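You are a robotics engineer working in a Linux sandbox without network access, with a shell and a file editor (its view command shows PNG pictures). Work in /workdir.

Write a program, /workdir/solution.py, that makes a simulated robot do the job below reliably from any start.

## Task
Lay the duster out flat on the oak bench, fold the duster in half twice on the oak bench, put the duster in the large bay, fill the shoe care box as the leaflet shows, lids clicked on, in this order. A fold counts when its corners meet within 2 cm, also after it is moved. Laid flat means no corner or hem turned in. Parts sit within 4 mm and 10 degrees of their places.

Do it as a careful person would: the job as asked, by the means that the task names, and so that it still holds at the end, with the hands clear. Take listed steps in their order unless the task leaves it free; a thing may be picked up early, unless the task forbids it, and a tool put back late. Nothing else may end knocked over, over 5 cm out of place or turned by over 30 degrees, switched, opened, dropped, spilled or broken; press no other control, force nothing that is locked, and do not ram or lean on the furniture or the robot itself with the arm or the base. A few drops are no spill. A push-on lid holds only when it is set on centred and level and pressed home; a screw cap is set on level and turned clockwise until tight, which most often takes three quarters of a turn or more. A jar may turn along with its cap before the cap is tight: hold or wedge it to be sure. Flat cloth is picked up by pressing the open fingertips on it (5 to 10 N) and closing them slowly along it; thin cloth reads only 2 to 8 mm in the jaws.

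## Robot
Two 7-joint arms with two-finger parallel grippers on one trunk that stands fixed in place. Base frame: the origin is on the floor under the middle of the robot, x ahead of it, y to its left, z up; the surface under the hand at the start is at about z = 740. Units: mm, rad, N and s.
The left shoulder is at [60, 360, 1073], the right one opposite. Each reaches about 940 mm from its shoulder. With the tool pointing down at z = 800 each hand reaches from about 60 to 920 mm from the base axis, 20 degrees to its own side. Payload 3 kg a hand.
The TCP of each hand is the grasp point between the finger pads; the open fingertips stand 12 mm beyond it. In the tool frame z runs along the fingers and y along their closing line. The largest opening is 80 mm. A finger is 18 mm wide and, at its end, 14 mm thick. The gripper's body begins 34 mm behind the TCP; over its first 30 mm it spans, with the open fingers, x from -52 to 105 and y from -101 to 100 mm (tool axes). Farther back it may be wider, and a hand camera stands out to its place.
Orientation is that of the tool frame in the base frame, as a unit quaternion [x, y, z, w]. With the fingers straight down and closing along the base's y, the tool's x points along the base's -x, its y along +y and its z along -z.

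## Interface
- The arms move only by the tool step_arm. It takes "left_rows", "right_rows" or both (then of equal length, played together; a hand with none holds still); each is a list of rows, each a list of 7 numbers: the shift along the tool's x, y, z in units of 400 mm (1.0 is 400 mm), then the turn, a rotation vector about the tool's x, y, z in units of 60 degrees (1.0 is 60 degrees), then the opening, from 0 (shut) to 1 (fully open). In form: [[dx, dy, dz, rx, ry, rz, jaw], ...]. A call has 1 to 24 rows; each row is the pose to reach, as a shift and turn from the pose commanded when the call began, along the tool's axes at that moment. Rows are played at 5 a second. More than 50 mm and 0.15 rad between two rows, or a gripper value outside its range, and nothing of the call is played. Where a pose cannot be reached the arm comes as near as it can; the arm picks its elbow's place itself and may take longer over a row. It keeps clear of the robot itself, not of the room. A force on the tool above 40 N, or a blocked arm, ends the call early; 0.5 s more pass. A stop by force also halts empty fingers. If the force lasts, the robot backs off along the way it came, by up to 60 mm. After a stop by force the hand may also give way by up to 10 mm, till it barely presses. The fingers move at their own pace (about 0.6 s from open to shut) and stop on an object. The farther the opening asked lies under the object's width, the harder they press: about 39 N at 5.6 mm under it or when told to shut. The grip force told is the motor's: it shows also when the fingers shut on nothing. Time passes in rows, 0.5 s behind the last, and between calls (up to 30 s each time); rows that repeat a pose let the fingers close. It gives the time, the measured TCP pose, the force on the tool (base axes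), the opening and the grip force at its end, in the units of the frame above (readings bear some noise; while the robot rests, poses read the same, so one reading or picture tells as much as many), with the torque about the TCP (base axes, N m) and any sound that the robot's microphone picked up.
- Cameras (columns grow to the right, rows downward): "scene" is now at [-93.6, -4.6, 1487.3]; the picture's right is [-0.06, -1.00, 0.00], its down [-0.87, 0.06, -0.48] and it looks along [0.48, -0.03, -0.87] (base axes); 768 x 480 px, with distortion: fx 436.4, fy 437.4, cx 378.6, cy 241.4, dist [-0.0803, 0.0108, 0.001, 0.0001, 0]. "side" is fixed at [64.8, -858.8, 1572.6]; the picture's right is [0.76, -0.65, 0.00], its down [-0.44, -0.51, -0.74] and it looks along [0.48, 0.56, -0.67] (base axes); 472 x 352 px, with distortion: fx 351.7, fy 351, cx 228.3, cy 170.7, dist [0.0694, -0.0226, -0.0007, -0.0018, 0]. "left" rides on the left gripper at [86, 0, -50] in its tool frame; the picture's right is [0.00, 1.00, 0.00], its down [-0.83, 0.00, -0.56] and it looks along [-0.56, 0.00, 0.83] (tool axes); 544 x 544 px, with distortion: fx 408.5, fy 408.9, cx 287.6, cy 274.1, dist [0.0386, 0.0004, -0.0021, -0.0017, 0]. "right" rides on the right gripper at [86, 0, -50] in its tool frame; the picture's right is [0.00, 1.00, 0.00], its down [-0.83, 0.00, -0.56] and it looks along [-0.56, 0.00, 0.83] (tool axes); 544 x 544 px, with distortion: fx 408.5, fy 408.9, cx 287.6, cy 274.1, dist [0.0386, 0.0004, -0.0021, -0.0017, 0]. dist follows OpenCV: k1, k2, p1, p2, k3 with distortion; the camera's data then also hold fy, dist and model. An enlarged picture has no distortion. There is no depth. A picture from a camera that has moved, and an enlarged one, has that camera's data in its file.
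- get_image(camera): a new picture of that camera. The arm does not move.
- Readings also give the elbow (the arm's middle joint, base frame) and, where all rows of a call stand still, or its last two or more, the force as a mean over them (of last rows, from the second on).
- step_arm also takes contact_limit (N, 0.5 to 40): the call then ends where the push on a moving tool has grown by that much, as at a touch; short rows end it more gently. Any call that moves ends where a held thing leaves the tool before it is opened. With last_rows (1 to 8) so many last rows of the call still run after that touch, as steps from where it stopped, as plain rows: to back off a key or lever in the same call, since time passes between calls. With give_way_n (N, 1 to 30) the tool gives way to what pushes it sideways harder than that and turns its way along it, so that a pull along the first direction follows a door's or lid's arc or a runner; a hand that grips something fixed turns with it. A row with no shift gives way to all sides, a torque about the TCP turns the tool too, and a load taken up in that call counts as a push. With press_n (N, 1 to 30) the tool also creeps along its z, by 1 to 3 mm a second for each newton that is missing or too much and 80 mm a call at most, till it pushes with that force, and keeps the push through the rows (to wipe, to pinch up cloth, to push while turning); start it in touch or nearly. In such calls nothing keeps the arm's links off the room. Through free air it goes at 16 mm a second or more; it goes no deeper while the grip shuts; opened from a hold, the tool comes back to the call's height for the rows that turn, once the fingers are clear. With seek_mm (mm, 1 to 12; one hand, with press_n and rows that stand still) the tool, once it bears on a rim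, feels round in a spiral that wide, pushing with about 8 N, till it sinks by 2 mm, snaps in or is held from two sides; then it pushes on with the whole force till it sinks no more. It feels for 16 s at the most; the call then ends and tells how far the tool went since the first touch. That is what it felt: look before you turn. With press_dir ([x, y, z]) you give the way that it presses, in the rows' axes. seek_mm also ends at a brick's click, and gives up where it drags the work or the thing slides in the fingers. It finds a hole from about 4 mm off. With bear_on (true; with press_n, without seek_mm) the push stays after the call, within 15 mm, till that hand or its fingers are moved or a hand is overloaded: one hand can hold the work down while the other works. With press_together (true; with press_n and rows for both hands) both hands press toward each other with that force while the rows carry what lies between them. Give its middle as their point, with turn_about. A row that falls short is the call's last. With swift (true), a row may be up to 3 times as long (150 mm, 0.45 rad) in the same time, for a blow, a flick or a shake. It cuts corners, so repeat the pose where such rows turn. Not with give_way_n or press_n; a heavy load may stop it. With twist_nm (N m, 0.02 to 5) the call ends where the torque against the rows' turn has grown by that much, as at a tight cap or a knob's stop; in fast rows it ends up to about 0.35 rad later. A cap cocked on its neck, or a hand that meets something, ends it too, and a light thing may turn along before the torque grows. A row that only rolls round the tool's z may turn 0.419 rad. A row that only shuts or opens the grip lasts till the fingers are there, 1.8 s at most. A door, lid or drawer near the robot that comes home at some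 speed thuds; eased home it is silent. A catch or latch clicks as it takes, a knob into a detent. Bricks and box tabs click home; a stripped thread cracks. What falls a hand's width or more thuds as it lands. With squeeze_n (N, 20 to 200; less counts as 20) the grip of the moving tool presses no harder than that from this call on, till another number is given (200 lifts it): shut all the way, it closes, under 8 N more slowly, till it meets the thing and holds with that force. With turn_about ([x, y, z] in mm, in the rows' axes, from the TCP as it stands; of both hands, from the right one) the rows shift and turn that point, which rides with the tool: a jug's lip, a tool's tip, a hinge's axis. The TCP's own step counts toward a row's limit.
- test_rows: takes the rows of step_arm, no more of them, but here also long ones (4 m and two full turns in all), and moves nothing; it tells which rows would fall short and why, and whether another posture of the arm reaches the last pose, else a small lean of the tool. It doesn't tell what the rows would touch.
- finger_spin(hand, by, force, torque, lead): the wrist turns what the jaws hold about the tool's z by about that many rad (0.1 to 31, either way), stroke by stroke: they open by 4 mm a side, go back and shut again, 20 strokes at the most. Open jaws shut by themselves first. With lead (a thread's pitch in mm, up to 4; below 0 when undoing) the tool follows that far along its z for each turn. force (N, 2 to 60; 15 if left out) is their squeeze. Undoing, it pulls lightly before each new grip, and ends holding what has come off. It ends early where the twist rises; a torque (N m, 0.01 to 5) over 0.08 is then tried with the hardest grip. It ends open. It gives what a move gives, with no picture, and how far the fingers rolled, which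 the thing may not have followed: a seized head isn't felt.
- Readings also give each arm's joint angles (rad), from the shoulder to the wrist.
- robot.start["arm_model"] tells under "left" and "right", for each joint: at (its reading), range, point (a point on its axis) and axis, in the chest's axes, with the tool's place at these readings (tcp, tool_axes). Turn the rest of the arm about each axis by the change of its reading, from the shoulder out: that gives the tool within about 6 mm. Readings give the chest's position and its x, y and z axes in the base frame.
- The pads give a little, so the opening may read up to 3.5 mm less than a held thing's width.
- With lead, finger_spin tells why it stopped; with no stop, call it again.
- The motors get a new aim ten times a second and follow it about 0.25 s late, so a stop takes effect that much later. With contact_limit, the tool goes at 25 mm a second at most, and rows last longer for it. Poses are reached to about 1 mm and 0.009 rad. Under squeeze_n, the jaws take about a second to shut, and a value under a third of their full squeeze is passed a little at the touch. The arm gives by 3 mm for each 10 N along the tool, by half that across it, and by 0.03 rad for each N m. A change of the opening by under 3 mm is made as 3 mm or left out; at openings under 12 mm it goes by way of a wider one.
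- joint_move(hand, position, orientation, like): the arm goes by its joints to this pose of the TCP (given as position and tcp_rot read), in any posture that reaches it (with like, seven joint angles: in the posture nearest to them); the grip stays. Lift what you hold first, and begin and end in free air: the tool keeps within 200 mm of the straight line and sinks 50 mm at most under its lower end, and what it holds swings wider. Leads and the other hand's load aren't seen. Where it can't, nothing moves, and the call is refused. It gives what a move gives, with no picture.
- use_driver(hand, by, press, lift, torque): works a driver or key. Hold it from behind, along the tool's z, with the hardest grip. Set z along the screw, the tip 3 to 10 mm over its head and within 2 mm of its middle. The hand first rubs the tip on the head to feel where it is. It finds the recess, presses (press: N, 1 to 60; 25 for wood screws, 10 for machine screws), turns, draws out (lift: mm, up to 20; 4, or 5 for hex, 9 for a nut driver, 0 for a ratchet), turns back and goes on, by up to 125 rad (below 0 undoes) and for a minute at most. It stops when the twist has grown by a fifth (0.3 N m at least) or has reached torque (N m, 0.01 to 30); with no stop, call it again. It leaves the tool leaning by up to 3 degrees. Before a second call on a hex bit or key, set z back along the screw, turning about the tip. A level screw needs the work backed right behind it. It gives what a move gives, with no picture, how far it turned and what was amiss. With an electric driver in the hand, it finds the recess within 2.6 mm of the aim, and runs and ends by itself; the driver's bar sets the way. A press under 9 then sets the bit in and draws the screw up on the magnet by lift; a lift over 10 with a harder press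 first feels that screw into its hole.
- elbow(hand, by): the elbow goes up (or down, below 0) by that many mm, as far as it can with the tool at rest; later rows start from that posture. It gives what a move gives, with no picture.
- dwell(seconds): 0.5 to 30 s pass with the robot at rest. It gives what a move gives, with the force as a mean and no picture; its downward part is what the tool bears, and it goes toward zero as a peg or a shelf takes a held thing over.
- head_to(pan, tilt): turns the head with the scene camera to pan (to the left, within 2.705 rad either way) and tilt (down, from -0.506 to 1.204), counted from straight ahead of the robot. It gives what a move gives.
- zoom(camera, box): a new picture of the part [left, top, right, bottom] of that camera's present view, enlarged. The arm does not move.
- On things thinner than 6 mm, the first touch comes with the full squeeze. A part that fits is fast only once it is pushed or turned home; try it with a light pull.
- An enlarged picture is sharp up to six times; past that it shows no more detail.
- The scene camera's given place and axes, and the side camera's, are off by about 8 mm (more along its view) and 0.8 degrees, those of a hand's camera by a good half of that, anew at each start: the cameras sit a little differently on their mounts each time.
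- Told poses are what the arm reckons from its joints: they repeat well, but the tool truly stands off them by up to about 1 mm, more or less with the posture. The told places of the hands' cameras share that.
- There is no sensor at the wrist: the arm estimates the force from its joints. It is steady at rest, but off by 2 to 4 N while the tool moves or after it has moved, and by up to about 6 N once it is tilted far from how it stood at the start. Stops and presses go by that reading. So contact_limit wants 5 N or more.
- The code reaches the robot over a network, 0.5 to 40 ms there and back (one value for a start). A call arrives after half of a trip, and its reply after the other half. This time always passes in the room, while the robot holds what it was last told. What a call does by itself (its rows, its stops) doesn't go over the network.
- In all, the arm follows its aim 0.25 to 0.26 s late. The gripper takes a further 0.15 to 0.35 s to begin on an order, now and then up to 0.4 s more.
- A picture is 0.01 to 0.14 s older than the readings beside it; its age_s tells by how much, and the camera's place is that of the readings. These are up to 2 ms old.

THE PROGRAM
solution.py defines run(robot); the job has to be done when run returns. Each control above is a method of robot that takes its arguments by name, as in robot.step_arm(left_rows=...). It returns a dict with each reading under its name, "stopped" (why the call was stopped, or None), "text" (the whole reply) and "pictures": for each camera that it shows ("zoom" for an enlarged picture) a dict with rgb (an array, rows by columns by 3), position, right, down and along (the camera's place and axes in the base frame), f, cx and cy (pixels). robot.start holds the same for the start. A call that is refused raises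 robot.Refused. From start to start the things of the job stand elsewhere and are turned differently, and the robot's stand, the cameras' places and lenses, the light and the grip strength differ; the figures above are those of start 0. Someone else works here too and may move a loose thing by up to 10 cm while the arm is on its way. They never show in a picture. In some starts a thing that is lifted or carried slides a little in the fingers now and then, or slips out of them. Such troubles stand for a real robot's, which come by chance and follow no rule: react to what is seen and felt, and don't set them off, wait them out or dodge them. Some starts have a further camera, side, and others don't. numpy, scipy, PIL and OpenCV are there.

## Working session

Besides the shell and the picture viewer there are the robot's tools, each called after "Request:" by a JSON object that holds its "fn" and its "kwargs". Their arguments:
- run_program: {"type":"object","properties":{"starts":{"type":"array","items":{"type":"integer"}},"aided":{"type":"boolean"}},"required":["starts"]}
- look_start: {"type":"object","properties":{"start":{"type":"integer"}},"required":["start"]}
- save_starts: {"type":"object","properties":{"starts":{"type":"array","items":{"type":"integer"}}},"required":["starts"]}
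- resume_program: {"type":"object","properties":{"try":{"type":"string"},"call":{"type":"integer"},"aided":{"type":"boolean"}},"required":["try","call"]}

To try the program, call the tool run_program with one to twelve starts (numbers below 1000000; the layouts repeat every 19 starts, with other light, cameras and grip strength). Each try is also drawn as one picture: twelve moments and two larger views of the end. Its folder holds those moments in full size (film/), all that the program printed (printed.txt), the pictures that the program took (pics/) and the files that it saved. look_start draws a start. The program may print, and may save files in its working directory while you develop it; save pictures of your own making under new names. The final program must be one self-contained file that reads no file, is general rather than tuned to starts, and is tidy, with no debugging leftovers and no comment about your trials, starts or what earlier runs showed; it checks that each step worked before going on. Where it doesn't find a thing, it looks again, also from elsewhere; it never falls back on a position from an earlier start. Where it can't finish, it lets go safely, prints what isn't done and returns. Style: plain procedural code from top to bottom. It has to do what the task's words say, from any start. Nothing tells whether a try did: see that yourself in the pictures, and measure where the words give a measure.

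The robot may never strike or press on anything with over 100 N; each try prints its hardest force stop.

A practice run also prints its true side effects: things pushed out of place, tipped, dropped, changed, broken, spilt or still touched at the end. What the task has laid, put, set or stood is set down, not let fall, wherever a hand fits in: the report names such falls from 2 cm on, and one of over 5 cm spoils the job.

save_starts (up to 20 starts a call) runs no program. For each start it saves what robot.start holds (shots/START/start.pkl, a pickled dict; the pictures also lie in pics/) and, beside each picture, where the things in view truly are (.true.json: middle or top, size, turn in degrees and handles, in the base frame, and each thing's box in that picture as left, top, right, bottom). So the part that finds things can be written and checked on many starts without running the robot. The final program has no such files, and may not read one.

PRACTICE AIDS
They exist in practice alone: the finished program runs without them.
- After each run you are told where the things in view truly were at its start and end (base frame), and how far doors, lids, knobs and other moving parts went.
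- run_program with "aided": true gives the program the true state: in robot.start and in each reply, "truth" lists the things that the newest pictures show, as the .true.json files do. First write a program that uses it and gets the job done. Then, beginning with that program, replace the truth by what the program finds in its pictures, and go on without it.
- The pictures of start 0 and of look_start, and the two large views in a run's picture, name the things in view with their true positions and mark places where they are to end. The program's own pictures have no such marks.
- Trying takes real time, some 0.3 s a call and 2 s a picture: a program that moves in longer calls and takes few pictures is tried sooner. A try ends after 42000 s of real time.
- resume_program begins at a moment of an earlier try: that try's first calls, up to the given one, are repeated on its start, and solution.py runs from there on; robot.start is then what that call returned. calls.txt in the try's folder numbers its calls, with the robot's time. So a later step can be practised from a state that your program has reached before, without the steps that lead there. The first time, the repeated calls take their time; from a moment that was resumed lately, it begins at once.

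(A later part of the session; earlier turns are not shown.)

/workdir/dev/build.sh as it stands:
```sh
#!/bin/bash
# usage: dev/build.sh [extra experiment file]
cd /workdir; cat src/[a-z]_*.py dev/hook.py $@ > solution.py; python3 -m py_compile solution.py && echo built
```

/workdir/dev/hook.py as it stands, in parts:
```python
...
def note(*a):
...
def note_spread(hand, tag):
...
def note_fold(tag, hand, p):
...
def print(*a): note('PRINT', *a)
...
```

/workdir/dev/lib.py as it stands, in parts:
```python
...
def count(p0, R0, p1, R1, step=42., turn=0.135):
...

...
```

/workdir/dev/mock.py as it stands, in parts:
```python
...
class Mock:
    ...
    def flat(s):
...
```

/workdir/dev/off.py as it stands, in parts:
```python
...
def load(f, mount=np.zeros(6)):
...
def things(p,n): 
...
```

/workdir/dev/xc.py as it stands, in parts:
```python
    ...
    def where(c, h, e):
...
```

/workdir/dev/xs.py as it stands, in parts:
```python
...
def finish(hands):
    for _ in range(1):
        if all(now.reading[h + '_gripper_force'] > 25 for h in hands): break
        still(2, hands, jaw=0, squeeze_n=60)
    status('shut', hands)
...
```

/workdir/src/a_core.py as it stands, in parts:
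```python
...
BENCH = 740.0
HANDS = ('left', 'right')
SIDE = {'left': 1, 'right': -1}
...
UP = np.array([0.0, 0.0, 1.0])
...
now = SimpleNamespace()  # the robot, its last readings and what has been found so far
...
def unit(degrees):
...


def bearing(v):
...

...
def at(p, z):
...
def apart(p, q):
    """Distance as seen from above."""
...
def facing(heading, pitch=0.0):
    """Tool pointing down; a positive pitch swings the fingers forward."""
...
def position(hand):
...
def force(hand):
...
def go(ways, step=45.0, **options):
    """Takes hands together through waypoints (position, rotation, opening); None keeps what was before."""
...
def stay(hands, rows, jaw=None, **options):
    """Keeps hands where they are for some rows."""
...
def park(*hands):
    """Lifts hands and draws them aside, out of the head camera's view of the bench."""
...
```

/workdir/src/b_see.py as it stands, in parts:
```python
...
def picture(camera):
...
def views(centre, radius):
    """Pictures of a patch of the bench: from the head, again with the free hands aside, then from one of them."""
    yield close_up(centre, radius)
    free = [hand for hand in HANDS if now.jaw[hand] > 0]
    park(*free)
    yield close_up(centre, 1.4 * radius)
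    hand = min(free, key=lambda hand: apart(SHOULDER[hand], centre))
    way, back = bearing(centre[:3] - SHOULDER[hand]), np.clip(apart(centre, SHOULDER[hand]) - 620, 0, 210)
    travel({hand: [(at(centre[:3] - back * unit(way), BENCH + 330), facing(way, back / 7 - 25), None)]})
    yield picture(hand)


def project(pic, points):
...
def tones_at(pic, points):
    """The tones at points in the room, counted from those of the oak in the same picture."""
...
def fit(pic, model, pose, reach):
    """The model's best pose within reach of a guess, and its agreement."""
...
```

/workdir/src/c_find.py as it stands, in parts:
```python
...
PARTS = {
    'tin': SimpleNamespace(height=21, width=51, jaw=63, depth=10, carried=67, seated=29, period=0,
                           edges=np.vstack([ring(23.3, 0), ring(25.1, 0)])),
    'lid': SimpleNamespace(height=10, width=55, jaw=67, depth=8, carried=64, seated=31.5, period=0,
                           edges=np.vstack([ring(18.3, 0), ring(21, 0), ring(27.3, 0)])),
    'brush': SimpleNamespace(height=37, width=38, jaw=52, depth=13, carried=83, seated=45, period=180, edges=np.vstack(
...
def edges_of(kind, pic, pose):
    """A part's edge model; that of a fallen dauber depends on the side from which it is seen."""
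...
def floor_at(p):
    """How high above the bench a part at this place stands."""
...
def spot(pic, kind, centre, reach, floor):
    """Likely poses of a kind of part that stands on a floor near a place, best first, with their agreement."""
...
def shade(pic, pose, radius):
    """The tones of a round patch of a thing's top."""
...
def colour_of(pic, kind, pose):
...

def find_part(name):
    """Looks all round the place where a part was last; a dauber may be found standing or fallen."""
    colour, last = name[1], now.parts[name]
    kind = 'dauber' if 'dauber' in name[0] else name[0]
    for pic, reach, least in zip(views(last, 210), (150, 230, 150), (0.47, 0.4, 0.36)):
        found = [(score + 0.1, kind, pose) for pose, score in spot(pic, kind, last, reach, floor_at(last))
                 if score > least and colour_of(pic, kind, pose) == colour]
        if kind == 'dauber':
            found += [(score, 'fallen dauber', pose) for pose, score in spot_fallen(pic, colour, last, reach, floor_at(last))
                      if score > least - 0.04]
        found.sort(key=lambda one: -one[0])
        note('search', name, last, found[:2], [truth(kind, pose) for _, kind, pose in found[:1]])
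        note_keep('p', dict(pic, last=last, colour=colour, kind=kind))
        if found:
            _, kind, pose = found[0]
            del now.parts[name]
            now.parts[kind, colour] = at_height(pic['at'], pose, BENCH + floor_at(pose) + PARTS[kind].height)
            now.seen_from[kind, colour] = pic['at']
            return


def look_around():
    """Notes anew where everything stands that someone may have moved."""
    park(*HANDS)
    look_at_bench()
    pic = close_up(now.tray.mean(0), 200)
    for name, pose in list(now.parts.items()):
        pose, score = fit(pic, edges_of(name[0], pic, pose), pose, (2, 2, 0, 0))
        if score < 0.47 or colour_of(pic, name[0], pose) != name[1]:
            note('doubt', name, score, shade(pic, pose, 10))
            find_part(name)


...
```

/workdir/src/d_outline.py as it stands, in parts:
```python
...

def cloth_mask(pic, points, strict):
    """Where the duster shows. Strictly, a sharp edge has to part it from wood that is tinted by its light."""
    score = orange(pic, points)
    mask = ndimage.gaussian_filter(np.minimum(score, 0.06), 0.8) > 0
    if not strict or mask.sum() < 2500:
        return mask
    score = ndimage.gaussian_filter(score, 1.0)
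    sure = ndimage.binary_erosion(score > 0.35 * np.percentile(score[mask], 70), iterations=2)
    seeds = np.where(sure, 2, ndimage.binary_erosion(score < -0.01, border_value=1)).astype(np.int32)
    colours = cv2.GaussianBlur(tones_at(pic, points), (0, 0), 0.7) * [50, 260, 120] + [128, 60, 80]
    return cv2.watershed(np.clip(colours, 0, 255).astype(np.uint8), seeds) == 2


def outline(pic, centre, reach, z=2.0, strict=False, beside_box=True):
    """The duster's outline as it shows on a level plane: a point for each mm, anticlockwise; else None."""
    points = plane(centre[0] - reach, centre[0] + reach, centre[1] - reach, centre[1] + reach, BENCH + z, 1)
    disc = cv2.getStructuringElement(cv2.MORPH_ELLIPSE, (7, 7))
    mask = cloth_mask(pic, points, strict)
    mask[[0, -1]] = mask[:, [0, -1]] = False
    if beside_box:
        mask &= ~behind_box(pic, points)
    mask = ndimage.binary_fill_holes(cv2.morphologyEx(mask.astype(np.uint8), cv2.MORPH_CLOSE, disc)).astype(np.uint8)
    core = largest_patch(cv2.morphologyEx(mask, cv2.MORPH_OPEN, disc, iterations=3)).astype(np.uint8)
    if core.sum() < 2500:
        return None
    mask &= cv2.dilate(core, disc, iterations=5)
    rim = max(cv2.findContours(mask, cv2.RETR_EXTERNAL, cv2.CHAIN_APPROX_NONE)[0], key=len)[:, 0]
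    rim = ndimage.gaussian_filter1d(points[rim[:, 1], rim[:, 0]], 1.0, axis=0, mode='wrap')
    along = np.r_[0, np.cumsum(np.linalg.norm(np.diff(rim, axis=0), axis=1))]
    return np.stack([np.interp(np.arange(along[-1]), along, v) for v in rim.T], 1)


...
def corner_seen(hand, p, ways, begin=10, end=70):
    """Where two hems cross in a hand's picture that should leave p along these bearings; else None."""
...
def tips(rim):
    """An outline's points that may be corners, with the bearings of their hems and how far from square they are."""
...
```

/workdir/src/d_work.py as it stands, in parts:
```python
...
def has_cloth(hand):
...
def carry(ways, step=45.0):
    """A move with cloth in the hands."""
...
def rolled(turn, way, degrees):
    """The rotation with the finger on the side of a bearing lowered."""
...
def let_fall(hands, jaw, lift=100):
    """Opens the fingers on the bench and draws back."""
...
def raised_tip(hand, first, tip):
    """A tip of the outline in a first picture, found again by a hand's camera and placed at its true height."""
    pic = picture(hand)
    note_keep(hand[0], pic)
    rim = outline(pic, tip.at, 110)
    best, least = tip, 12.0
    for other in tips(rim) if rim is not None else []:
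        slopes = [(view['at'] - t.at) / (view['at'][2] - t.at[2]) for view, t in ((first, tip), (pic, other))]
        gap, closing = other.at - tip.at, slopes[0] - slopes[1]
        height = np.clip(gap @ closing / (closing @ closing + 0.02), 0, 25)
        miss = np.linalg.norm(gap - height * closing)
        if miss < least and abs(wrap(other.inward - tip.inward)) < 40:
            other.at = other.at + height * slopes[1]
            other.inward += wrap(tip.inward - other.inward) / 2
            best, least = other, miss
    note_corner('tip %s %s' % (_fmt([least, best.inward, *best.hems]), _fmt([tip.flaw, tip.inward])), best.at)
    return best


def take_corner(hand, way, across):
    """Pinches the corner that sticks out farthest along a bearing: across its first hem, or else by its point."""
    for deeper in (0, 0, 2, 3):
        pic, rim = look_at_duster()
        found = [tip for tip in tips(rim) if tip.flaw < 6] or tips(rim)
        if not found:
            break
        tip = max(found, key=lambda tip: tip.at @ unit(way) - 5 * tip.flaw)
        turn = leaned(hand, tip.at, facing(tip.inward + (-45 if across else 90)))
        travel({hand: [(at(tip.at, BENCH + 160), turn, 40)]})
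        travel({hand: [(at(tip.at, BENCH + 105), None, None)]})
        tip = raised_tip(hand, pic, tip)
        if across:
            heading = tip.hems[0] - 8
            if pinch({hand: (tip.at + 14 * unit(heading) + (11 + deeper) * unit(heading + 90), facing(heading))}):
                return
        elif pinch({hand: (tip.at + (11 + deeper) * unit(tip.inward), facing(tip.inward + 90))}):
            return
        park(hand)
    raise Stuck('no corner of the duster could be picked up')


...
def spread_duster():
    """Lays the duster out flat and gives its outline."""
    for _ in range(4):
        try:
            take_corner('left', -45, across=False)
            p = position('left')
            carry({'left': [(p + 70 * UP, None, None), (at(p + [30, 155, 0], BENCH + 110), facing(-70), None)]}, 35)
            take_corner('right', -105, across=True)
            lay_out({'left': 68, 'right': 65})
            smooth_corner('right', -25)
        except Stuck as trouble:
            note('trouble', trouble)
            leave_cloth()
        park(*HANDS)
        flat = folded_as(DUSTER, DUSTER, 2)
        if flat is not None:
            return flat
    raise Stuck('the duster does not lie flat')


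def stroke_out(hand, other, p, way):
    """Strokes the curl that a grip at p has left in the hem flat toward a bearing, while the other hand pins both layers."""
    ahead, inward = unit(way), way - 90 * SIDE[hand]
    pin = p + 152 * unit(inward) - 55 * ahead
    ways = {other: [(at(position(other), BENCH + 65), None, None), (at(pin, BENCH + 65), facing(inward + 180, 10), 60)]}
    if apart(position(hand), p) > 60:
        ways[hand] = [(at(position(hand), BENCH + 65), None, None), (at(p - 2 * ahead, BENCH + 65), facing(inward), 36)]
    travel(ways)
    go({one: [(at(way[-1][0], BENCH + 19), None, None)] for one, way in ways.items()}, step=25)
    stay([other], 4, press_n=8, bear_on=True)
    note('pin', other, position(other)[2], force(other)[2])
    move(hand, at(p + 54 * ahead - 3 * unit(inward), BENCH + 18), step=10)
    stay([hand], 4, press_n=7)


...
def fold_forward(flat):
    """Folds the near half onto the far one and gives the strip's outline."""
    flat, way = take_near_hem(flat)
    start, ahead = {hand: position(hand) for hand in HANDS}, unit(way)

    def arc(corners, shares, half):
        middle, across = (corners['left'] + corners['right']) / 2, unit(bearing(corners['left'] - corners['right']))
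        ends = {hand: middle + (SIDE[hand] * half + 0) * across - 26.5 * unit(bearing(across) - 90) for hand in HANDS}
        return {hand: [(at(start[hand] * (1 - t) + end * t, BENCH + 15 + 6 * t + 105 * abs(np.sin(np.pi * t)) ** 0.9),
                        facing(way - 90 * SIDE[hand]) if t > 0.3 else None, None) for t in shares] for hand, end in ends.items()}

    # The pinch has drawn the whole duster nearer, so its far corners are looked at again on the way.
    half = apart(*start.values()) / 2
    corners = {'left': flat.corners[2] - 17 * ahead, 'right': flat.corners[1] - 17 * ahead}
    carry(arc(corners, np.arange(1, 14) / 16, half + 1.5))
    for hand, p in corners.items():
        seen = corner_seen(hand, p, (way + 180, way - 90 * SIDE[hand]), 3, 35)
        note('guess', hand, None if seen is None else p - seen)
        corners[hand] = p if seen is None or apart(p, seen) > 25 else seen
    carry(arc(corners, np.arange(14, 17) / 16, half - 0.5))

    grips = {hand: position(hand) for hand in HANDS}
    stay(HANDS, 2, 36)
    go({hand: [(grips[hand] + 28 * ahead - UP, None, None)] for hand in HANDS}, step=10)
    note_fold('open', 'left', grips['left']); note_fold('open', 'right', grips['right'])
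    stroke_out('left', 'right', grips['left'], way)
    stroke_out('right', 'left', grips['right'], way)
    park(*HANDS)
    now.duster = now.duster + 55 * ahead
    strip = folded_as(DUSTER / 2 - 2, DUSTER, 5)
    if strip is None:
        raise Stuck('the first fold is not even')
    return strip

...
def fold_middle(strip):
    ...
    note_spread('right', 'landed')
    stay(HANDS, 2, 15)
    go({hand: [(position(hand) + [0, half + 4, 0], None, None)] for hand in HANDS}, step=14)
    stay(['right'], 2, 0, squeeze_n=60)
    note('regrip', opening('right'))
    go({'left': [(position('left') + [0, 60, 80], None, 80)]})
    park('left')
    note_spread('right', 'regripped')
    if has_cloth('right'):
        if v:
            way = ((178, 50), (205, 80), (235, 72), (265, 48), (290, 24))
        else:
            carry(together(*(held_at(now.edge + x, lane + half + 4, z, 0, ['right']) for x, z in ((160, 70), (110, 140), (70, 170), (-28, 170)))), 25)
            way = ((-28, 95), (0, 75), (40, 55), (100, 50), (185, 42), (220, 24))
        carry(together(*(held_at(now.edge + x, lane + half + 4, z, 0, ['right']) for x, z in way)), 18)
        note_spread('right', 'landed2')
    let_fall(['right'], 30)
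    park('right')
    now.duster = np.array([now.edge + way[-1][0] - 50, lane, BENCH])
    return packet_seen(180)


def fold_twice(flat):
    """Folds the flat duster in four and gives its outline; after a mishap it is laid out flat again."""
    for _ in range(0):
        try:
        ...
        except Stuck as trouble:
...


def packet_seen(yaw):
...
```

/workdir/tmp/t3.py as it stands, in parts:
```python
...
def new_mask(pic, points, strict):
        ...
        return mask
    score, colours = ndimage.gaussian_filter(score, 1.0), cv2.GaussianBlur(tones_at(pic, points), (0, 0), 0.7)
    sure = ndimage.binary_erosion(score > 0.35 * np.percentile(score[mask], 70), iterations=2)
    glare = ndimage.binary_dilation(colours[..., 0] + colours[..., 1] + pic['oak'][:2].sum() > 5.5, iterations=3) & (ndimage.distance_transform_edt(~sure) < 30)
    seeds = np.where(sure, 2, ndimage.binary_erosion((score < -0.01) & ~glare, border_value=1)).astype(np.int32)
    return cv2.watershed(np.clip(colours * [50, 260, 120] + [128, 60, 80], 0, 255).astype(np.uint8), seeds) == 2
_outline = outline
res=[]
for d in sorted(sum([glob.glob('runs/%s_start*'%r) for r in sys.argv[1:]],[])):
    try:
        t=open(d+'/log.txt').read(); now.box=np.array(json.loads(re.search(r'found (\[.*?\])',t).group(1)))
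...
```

View /workdir/tmp/m.png

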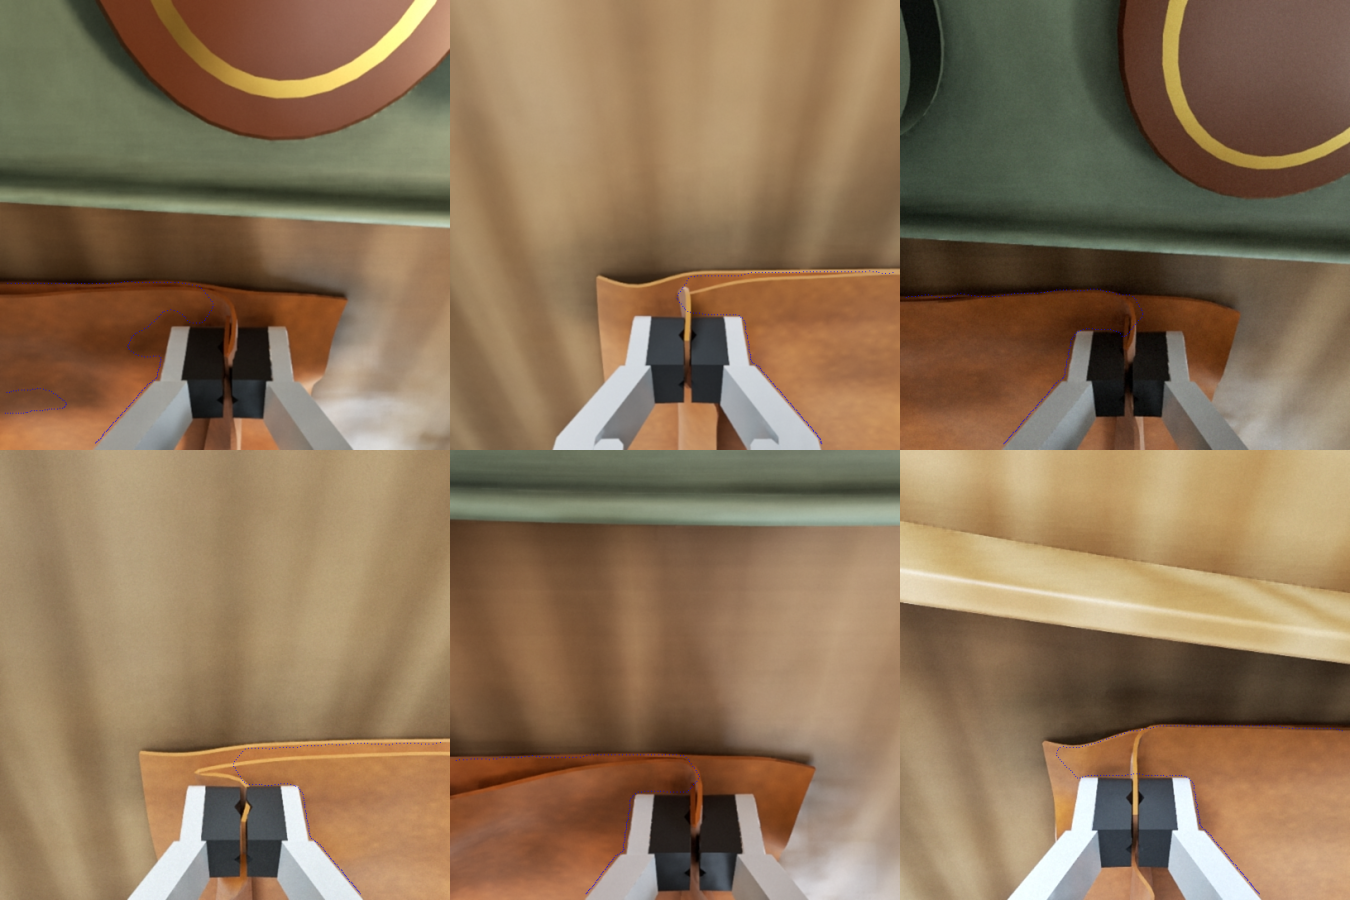

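```bash
cd /workdir; python3 tmp/t5.py 067 068 069 070 2>&1 | grep -v Warn; cat > tmp/t6.py <<'EOF'
import numpy as np
np.set_printoptions(precision=1,suppress=True,linewidth=220)
r=np.load('/workdir/tmp/rows5.npy'); r=r[~np.isin(r[:,0],[525,524,478])]
B=[r[:,7+10*i:17+10*i] for i in range(4)]; Ln,Lf,Rn,Rf=B
out=(r[:,1]+r[:,3])/2; rot=(r[:,2]-r[:,4])/2; ln=(r[:,2]+r[:,4])/2
print('out',out.mean(),out.std())
for nm,k in (('truth',1),('3-35',2),('20-55',3),('45-80',4),('70-105',5)):
    lat=(Ln[:,k]+Rn[:,k])/2-(Lf[:,k]+Rf[:,k])/2
    for nm2,j in (('truth',0),('3-35',6),('45-80',8)):
        ro=(Lf[:,j]-Rf[:,j])/2+(Ln[:,j]-Rn[:,j])/2
        ok=~np.isnan(lat+ro); A=np.c_[lat,ro,np.ones(len(r))][ok]; c=np.linalg.lstsq(A,out[ok],rcond=None)[0]
        print(nm,nm2,ok.sum(),'lat %.1f sd %.1f'%(np.nanmean(lat),np.nanstd(lat)),'ro sd %.1f'%np.nanstd(ro),c.round(2).tolist(),'res %.2f'%(out[ok]-A@c).std())
lat=(Ln[:,4]+Rn[:,4])/2-(Lf[:,4]+Rf[:,4])/2; lt=(Ln[:,1]+Rn[:,1])/2-(Lf[:,1]+Rf[:,1])/2; ro=(Lf[:,8]-Rf[:,8])/2+(Ln[:,8]-Rn[:,8])/2
print('st lat(hem) lat(truth) ro end | out rot len dT dB')
for i in np.argsort(lat): print(int(r[i,0]),np.array([lat[i],lt[i],ro[i],(Lf[i,8]+Rf[i,8])/2]),np.array([out[i],rot[i],ln[i]]),r[i,5:7].astype(int))
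EOF
python3 tmp/t6.py
```

```text
Lnear n [44 44 44 44 44 33 33 33 35 42] 
   med [ -9.   14.5  15.   15.3  16.1  16.4 -11.6 -12.8 -13.1 -13.9] 
   sd  [85.8  2.5  2.9  3.   2.6  1.3  0.8  0.5 45.3 83.1]
Lfar n [44 44 34 44 44 44 33 33 33 33] 
   med [30.9  8.7 12.1 11.5 12.4 12.  29.  28.1 27.2 27.8] 
   sd  [3.8 3.2 2.3 3.6 2.4 2.5 2.7 2.6 2.4 2.6]
Rnear n [44 44 44 44 44 33 33 33 33 37] 
   med [-10.7 -17.3 -15.6 -15.1 -14.6 -14.7 -11.7 -12.1 -13.1 -13.7] 
   sd  [88.4  5.4  2.8  3.4  4.5  1.2  1.   0.8  0.8 64.1]
Rfar n [44 44 41 44 44 38 34 34 34 33] 
   med [ 27.9 -14.2 -14.3 -17.2 -18.6 -19.4  29.1  30.1  29.4  28.9] 
   sd  [4.  3.3 4.6 5.3 3.  2.4 2.7 2.9 3.1 3.1]
out -0.524390243902439 3.169887317209755
truth truth 41 lat 2.1 sd 3.6 ro sd 3.3 [0.15, -0.04, -0.76] res 3.12
truth 3-35 30 lat 2.1 sd 3.6 ro sd 1.0 [0.5, 0.19, -0.59] res 2.81
truth 45-80 30 lat 2.1 sd 3.6 ro sd 1.0 [0.46, -0.58, -1.4] res 2.75
3-35 truth 31 lat 1.0 sd 2.1 ro sd 3.3 [0.41, -0.05, -0.82] res 2.76
3-35 3-35 30 lat 1.0 sd 2.1 ro sd 1.0 [0.54, 0.19, -0.92] res 2.76
3-35 45-80 30 lat 1.0 sd 2.1 ro sd 1.0 [0.48, -0.44, -1.49] res 2.73
20-55 truth 41 lat 3.5 sd 3.8 ro sd 3.3 [0.22, -0.05, -1.24] res 3.05
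20-55 3-35 30 lat 3.5 sd 3.8 ro sd 1.0 [0.47, 0.34, -1.58] res 2.82
20-55 45-80 30 lat 3.5 sd 3.8 ro sd 1.0 [0.4, -0.58, -2.24] res 2.78
45-80 truth 41 lat 5.1 sd 2.8 ro sd 3.3 [0.06, -0.04, -0.78] res 3.16
45-80 3-35 30 lat 5.1 sd 2.8 ro sd 1.0 [0.4, 0.44, -2.01] res 2.84
45-80 45-80 30 lat 5.1 sd 2.8 ro sd 1.0 [0.33, -0.66, -2.67] res 2.79
70-105 truth 30 lat 4.6 sd 1.7 ro sd 3.3 [0.34, 0.06, -2.15] res 2.89
70-105 3-35 30 lat 4.6 sd 1.7 ro sd 1.0 [0.4, 0.58, -2.31] res 2.83
70-105 45-80 30 lat 4.6 sd 1.7 ro sd 1.0 [0.3, -0.71, -2.86] res 2.79
st lat(hem) lat(truth) ro end | out rot len dT dB
528 [ 0.5 -2.7 -2.5 26.7] [-3. -1.  7.] [17  2]
518 [ 1.1 -1.4 -0.5 28.5] [0.5 2.5 7.5] [0 5]
517 [ 1.2 -2.2  0.3 26.9] [-2.   1.5  6.5] [17 15]
522 [ 1.5 -3.8 -0.3 26.9] [-7.   0.5  2.5] [15  7]
519 [ 1.8 -1.4 -0.  24.2] [-3.5  1.   3. ] [15  8]
482 [ 1.9  1.8 -2.  30.2] [-2.  4.  2.] [13  5]
484 [ 2.5  1.5 -1.3 29.4] [2.5 6.  6. ] [ 2 10]
520 [ 2.9 -0.6 -1.  26.2] [-3.5  3.5  3.5] [14 14]
495 [ 3.2 -1.1 -1.6 29. ] [2.  4.5 6.5] [ 4 11]
505 [ 3.2  0.1 -1.2 26.9] [-1.5  2.5  3.5] [16 11]
516 [ 3.5 -2.2 -2.  27. ] [-2.  2.  3.] [15 12]
506 [ 3.5  0.8 -1.6 27.1] [3.5 6.  4. ] [-4 30]
494 [ 3.7  0.1 -2.1 29.8] [2.  5.5 3.5] [ 0 10]
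458 [3.7 4.7 nan nan] [0. 5. 5.] [4 3]
499 [ 3.7  0.3 -2.  30.7] [1.  5.5 4.5] [1 8]
500 [ 3.8  0.3 -2.7 31.6] [0.5 5.  2. ] [4 9]
462 [4.2 7.  nan nan] [-2.   1.5  5.5] [ 7 12]
496 [ 4.2  1.  -1.3 26.9] [3. 5. 8.] [-3 15]
479 [ 4.4  1.3 -1.1 30.1] [2.5 7.  4. ] [ 2 27]
490 [ 4.4  0.6 -1.5 30.9] [-2.5  3.   3. ] [16  7]
477 [ 4.6 -0.1 -0.1 28.2] [-0.5  0.  11. ] [11  4]
503 [ 4.7  0.6 -2.8 28.6] [2.5 6.5 3.5] [0 8]
497 [ 4.7  1.5 -2.2 30.6] [-2.   5.5  3.5] [14 14]
509 [ 5.1  0.7 -2.  30.9] [2. 7. 6.] [5 3]
514 [ 5.1  0.1  0.2 25.8] [2.5 7.  0. ] [3 8]
498 [ 5.2 -0.7 -2.  29.4] [-1.  4.  5.] [18  7]
476 [ 5.4  2.4 -1.9 28.7] [-5.   2.5  0.5] [16  6]
480 [ 5.6  3.2 -1.7 30. ] [2.5 7.  6. ] [ 6 13]
487 [ 5.7  1.  -3.7 30.6] [2.5 5.5 6.5] [-2 13]
515 [ 5.8  2.1 -1.3 24.9] [-7.5  1.   1. ] [14 13]
486 [ 6.   1.2 -1.1 28.2] [0.5 6.  4. ] [15  4]
475 [ 6.3  1.7  1.4 28.2] [-2.   3.5  4.5] [18  6]
468 [7.  8.3 nan nan] [4. 6. 7.] [ 3 19]
456 [7.1 5.1 nan nan] [-2.   4.5  2.5] [17 13]
463 [8.3 6.2 nan nan] [0.5 5.5 0.5] [ 6 16]
460 [9.1 3.7 nan nan] [0. 4. 4.] [3 9]
459 [10.1  5.8  nan  nan] [-2.5 -4.5  9.5] [12  4]
461 [10.4  5.7  nan  nan] [-9.5 -1.   1. ] [15  3]
471 [10.4 11.9  nan  nan] [-2.   3.5  0.5] [14 13]
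457 [10.7 11.7  nan  nan] [ 5.5  9.5 -0.5] [7 9]
465 [12.8  8.4  nan  nan] [1.5 5.5 7.5] [2 9]
```

```bash
cd /workdir; grep -n -E 'search|doubt|LOST|trouble|=====' runs/068_start480/log.txt | cut -c1-250 | head -24; cat > tmp/t7.py <<'EOF'
exec(open('/workdir/dev/off.py').read())
raw = lambda f: pickle.load(open(f,'rb'))
fs=sorted(glob.glob('runs/068_start480/my_*p.pkl'))[:3]; ims=[]
now.leaflet=None
for f in fs:
    p=raw(f); print(f,p['last'],p['colour'],p['kind'],p['rgb'].shape)
    t=min(things(p,'polish lid'),key=lambda x: apart(x['centre'],p['last'])); pose=np.r_[t['centre'][:2],t['foot_top_z'][1],0]
    q,s=fit(p,PARTS['lid'].edges,pose,(4,4,0,0)); print(pose,t['tilt'],q,s,shade(p,q,16),colour_of(p,'lid',q))
    print([(x.round().tolist(),round(s,2),colour_of(p,'lid',x)) for x,s in spot(p,'lid',p['last'],150,0)])
    ims.append(cv2.resize(p['rgb'][:,:,::-1],(600,int(600*p['rgb'].shape[0]/p['rgb'].shape[1])))[:375])
cv2.imwrite('tmp/m.png',np.hstack(ims))
EOF
python3 tmp/t7.py
```

```text
56:148|230 ===== [tin,black]
71:179|270 ===== [tin,brown]
88:212|317 ===== [tin,cream]
103:243|359 ===== [lid,black]
123:277|407 ===== [lid,brown]
129:285|417 LOST [lid,brown] [586.9,39.5,804.0] 9.0
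130:290|422 doubt [lid,brown] 0.00 [-2.9,-0.19,-0.25]
131:291|422 search [lid,brown] [586.9,39.5,750.0,-0.05] [] []
132:293|425 search [lid,brown] [586.9,39.5,750.0,-0.05] [] []
133:295|428 search [lid,brown] [586.9,39.5,750.0,-0.05] [[0.86,lid,[597.3,56.8,750.0,0.00]]] [true-est [1.7,1.2,0.00] tilt 0]
137:297|431 trouble a hand ran into something
138:307|441 doubt [lid,brown] 0.00 [-2.9,-0.19,-0.25]
139:308|441 search [lid,brown] [597.3,56.8,750.0,0.00] [] []
140:310|442 search [lid,brown] [597.3,56.8,750.0,0.00] [] []
141:312|445 search [lid,brown] [597.3,56.8,750.0,0.00] [[0.83,lid,[597.2,56.7,750.0,0.00]]] [true-est [1.8,1.3,0.00] tilt 0]
148:315|449 trouble the right hand does not get where it should
149:325|458 doubt [lid,brown] 0.00 [-2.9,-0.19,-0.25]
150:326|458 search [lid,brown] [597.2,56.7,750.0,0.00] [] []
151:328|460 search [lid,brown] [597.2,56.7,750.0,0.00] [] []
152:330|463 search [lid,brown] [597.2,56.7,750.0,0.00] [[0.84,lid,[597.4,57.0,750.0,0.00]]] [true-est [1.6,1.0,0.00] tilt 0]
161:335|468 trouble the right hand does not get where it should
162:345|479 doubt [lid,brown] 0.00 [-2.9,-0.19,-0.25]
163:346|479 search [lid,brown] [597.4,57.0,750.0,0.00] [] []
164:348|480 search [lid,brown] [597.4,57.0,750.0,0.00] [] []
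runs/068_start480/my_291p.pkl [586.88  39.53 750.    -0.05] brown lid (480, 768, 3)
[599.  58. 750.   0.] 0 [598.12  57.81 750.     0.  ] 0.7422398994187626 [ 0.33 -0.08 -0.13] cream
[([598.0, 58.0, 750.0, 0.0], 0.74, 'cream')]
runs/068_start480/my_293p.pkl [586.88  39.53 750.    -0.05] brown lid (480, 768, 3)
[599.  58. 750.   0.] 0 [598.14  58.   750.     0.  ] 0.708023309464831 [ 0.32 -0.08 -0.14] cream
[([598.0, 58.0, 750.0, 0.0], 0.71, 'cream')]
runs/068_start480/my_295p.pkl [586.88  39.53 750.    -0.05] brown lid (544, 544, 3)
[599.  58. 750.   0.] 0 [597.37  56.87 750.     0.  ] 0.7573055950919162 [-0.53  0.26 -0.  ] brown
[([597.0, 57.0, 750.0, 0.0], 0.76, 'brown')]
```

View /workdir/tmp/m.png

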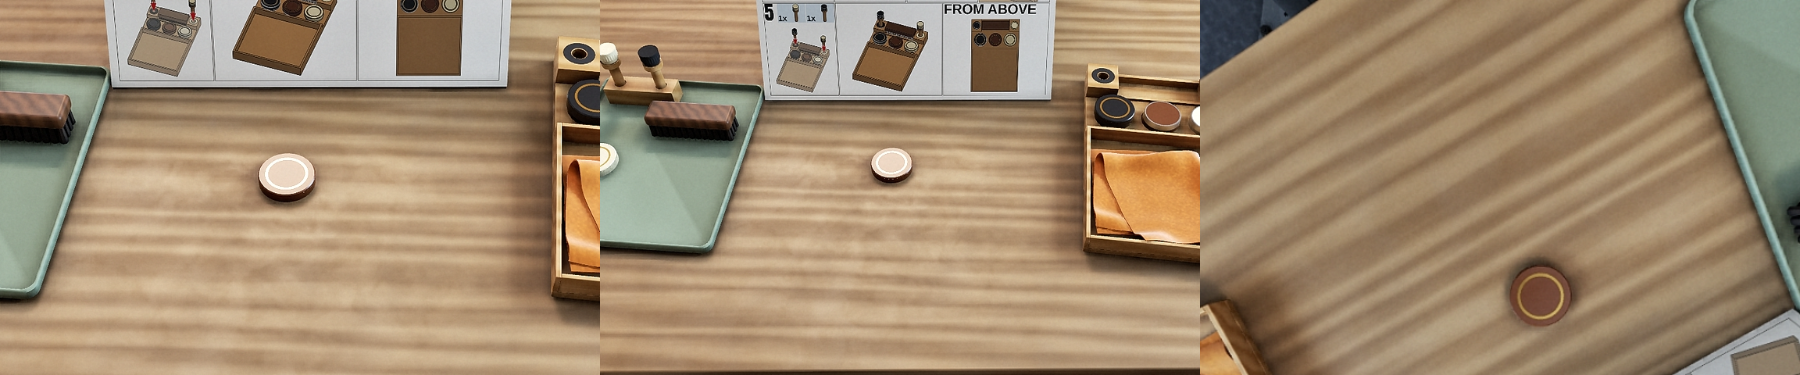

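```bash
cd /workdir; cp src/d_work.py dev/d_work_070.py.txt; python3 - <<'EOF'
import re
def sub(f, a, b, n=1):
    t=open(f).read(); assert t.count(a)>=1, (f,a); open(f,'w').write(t.replace(a,b) if n==0 else t.replace(a,b,n))
sub('src/b_see.py', """facing(way, back / 7 - 25), None)]})
    yield picture(hand)""", """facing(way, back / 7 - 25), None)]})
    pic = picture(hand)
    park(hand)
    yield pic""")
sub('src/c_find.py', '''def find_part(name):
    """Looks all round the place where a part was last; a dauber may be found standing or fallen."""''',
'''def find_part(name, taken):
    """Looks all round the place where a part was last, but not at places taken; a dauber may stand or have fallen."""''')
sub('src/c_find.py', "        found.sort(key=lambda one: -one[0])\n", "        found = sorted((one for one in found if all(apart(one[2], p) > 15 for p in taken)), key=lambda one: -one[0])\n")
sub('src/c_find.py', """    for name, pose in list(now.parts.items()):
        pose, score = fit(pic, edges_of(name[0], pic, pose), pose, (2, 2, 0, 0))
        if score < 0.47 or colour_of(pic, name[0], pose) != name[1]:
            note('doubt', name, score, shade(pic, pose, 10))
            find_part(name)
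""", """    lost = []
    for name, pose in now.parts.items():
        pose, score = fit(pic, edges_of(name[0], pic, pose), pose, (2, 2, 0, 0))
        if score < 0.47 or colour_of(pic, name[0], pose) != name[1]:
            note('doubt', name, score, shade(pic, pose, 10))
            lost.append(name)
    for i, name in enumerate(lost):
        find_part(name, [pose for other, pose in now.parts.items() if other[0] == name[0] and other not in lost[i:]])
""")
sub('src/d_outline.py', '''    score = ndimage.gaussian_filter(score, 1.0)
    sure = ndimage.binary_erosion(score > 0.35 * np.percentile(score[mask], 70), iterations=2)
    seeds = np.where(sure, 2, ndimage.binary_erosion(score < -0.01, border_value=1)).astype(np.int32)
    colours = cv2.GaussianBlur(tones_at(pic, points), (0, 0), 0.7) * [50, 260, 120] + [128, 60, 80]
    return cv2.watershed(np.clip(colours, 0, 255).astype(np.uint8), seeds) == 2
''', '''    score, colours = ndimage.gaussian_filter(score, 1.0), cv2.GaussianBlur(tones_at(pic, points), (0, 0), 0.7)
    sure = ndimage.binary_erosion(score > 0.35 * np.percentile(score[mask], 70), iterations=2)
    wood = score < -0.01
    if glare:
        white = ndimage.binary_dilation(colours[..., :2].sum(-1) + pic['oak'][:2].sum() > 5.5, iterations=3)
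        wood &= ~white | (ndimage.distance_transform_edt(~sure) >= glare)
    seeds = np.where(sure, 2, ndimage.binary_erosion(wood, border_value=1)).astype(np.int32)
    return cv2.watershed(np.clip(colours * [50, 260, 120] + [128, 60, 80], 0, 255).astype(np.uint8), seeds) == 2
''')
sub('src/d_outline.py', '''def cloth_mask(pic, points, strict):
    """Where the duster shows. Strictly, a sharp edge has to part it from wood that is tinted by its light."""''',
'''def cloth_mask(pic, points, strict, glare):
    """Where the duster shows. Strictly, a sharp edge has to part it from wood that is tinted by its light.

    Up to 'glare' mm from what is surely cloth, an overexposed patch may be cloth too.
    """''')
sub('src/d_outline.py', 'strict=False, beside_box=True):', 'strict=False, glare=0, beside_box=True):')
sub('src/d_outline.py', 'cloth_mask(pic, points, strict)\n', 'cloth_mask(pic, points, strict, glare)\n')
W='src/d_work.py'
sub(W, '''    rim = outline(pic, tip.at, 110)
    best, least = tip, 12.0
    for other in tips(rim) if rim is not None else []:
''', '''    rims = [outline(pic, tip.at, 110), outline(pic, tip.at, 110, strict=True, glare=30)]
    best, least = tip, 12.0
    for other in [other for rim in rims if rim is not None for other in tips(rim)]:
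''')
sub(W, '''        found = [tip for tip in tips(rim) if tip.flaw < 6] or tips(rim)
''', '''        found = [tip for tip in tips(rim) if floor_at(tip.at) == 0 and (tip.at - now.leaflet)[0] < -30]
        found = [tip for tip in found if tip.flaw < 6] or found
''')
sub(W, '''            p = position('left')
            carry({'left': [(p + 70 * UP, None, None), (at(p + [30, 155, 0], BENCH + 110), facing(-70), None)]}, 35)
''', '''            p = position('left')
            aside = [p[0] + 30, min(p[1] + 155, now.tray[:, 1].min() + 20), BENCH + 110]
            carry({'left': [(p + 70 * UP, None, None), (np.array(aside), facing(-70), None)]}, 35)
            note('aside', aside[1] - p[1])
''')
sub(W, '''    note('pin', other, position(other)[2], force(other)[2])
''', '''    note('pin', other, position(other)[2], force(other)[2])
    if has_cloth(hand):
        stay([hand], 2, 36)
''')
sub(W, '''        middle, across = (corners['left'] + corners['right']) / 2, unit(bearing(corners['left'] - corners['right']))
        ends = {hand: middle + (SIDE[hand] * half + 0) * across - 26.5 * unit(bearing(across) - 90) for hand in HANDS}
''', '''        middle, across = (corners['left'] + corners['right']) / 2, bearing(corners['left'] - corners['right']) + 1
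        ends = {hand: middle + (SIDE[hand] * half + 2) * unit(across) - 28 * unit(across - 90) for hand in HANDS}
''')
sub(W, '''    half = apart(*start.values()) / 2
    corners = {'left': flat.corners[2] - 17 * ahead, 'right': flat.corners[1] - 17 * ahead}
    carry(arc(corners, np.arange(1, 14) / 16, half + 1.5))
    for hand, p in corners.items():
        seen = corner_seen(hand, p, (way + 180, way - 90 * SIDE[hand]), 3, 35)
        note('guess', hand, None if seen is None else p - seen)
        corners[hand] = p if seen is None or apart(p, seen) > 25 else seen
    carry(arc(corners, np.arange(14, 17) / 16, half - 0.5))

    grips = {hand: position(hand) for hand in HANDS}
    stay(HANDS, 2, 36)
    go({hand: [(grips[hand] + 28 * ahead - UP, None, None)] for hand in HANDS}, step=10)
    note_fold('open', 'left', grips['left']); note_fold('open', 'right', grips['right'])
''', '''    corners = {'left': flat.corners[2] - 17 * ahead, 'right': flat.corners[1] - 17 * ahead}
    carry(arc(corners, np.arange(1, 14) / 16))
    seen = {hand: corner_seen(hand, p, (way + 180, way - 90 * SIDE[hand]), 3, 35) for hand, p in corners.items()}
    shifts = {hand: p - corners[hand] for hand, p in seen.items() if p is not None and apart(p, corners[hand]) < 25}
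    note('guess', shifts)
    carry(arc({hand: p + shifts.get(hand, sum(shifts.values())) for hand, p in corners.items()}, np.arange(14, 17) / 16))

    # The left hand keeps the top layer in place until the right one pins it.
    grips = {hand: position(hand) for hand in HANDS}
    stay(['right'], 3, 36)
    note_fold('open', 'left', grips['left']); note_fold('open', 'right', grips['right'])
''')
sub(W, '''    start, ahead = {hand: position(hand) for hand in HANDS}, unit(way)

    def arc(corners, shares, half):''', '''    start, ahead = {hand: position(hand) for hand in HANDS}, unit(way)
    half = apart(*start.values()) / 2 + 1.5

    def arc(corners, shares):''')
t=open(W).read(); i=t.index("    if has_cloth('right'):\n        if v:"); j=t.index("    return packet_seen(180)")
t=t[:i]+'''    if has_cloth('right'):
        go({'right': [(np.array([now.edge + x, lane + half + 4, BENCH + z]), rolled(facing(90, pitch), 0, 16 * v * lean), None)
                      for x, z, lean in ((178, 50, 0), (205, 80, 0.3), (235, 72, 0.7), (265, 48, 1), (290, 24 + 2 * v, 1))]}, 18)
        note_spread('right', 'landed2')
    now.duster = at(position('right') - [50, 0, 0], BENCH)
    let_fall(['right'], 30)
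    park('right')
'''+t[j:]
t=t.replace("for _ in range(0):","for _ in range(1):")
open(W,'w').write(t)
EOF
grep -n "edge" runs/068_start4*/log.txt | grep VARIANT | cut -c1-120 | head -12; cat > dev/y1.py <<'EOF'
STARTS = [532, 533, 534, 535, 536, 537, 538, 539, 541, 543, 544, 547]
EOF
dev/build.sh dev/y1.py; N=8 P=0.0 timeout 500 python3 dev/stub.py 049_start133 532 533 2>&1 | tail -8 | cut -c1-200
```

```text
runs/068_start475/log.txt:16:28|35 edge 246.0 [681.0,-70.0,740.0] [551.0,17.0,740.0] VARIANT 0
runs/068_start476/log.txt:16:28|38 edge 350.0 [785.0,-204.0,740.0] [655.0,-100.8,740.0] VARIANT 1
runs/068_start477/log.txt:15:27|36 edge 346.0 [783.0,46.0,740.0] [651.0,40.0,740.0] VARIANT 2
runs/068_start478/log.txt:15:27|35 edge 348.0 [783.0,-73.0,740.0] [653.0,1.3,740.0] VARIANT 3
runs/068_start479/log.txt:15:27|33 edge 298.0 [731.0,-15.0,740.0] [603.0,28.0,740.0] VARIANT 4
runs/068_start480/log.txt:15:27|34 edge 298.0 [729.0,50.0,740.0] [603.0,40.0,740.0] VARIANT 5
runs/068_start481/log.txt:16:28|36 edge 248.0 [681.0,-11.0,740.0] [553.0,40.0,740.0] VARIANT 6
runs/068_start482/log.txt:16:28|34 edge 246.0 [685.0,-70.0,740.0] [551.0,16.0,740.0] VARIANT 7
runs/068_start484/log.txt:15:27|34 edge 296.0 [739.0,55.0,740.0] [601.0,41.8,740.0] VARIANT 8
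runs/068_start486/log.txt:16:28|36 edge 248.0 [679.0,-133.0,740.0] [553.0,-43.0,740.0] VARIANT 9
runs/068_start487/log.txt:16:28|35 edge 248.0 [689.0,-212.0,740.0] [553.0,-109.4,740.0] VARIANT 10
runs/068_start490/log.txt:15:27|35 edge 396.0 [843.0,-16.0,740.0] [681.0,44.3,740.0] VARIANT 11
built
399|489 seen lid 3 0 score 0.00 moved [-5.4,-5.4,0.00,0.00] true-est [-55.1,732.7,-16.5] tilt 0
399|489 seen brush 3 0 score 0.19 moved [2.5,4.8,0.00,1.3] true-est [-55.3,691.9,-3.0] tilt 0
399|489 seen dauber 3 0 score 0.00 moved [-5.5,-5.5,0.00,0.00] true-est [21.9,840.7,-3.0] tilt 0
399|489 seen dauber 3 0 score -0.00 moved [-5.2,2.5,0.00,0.00] true-est [5.2,667.6,-3.0] tilt 0
402|490 bay OPEN 0.27 [[504,-127,757],[449,-74,741],[364,-21,741],[402,-136,746]] [-84.6,152.2] [75.9,226.8]
411|498 PRINT All done.
411|498 END real 29.3
```

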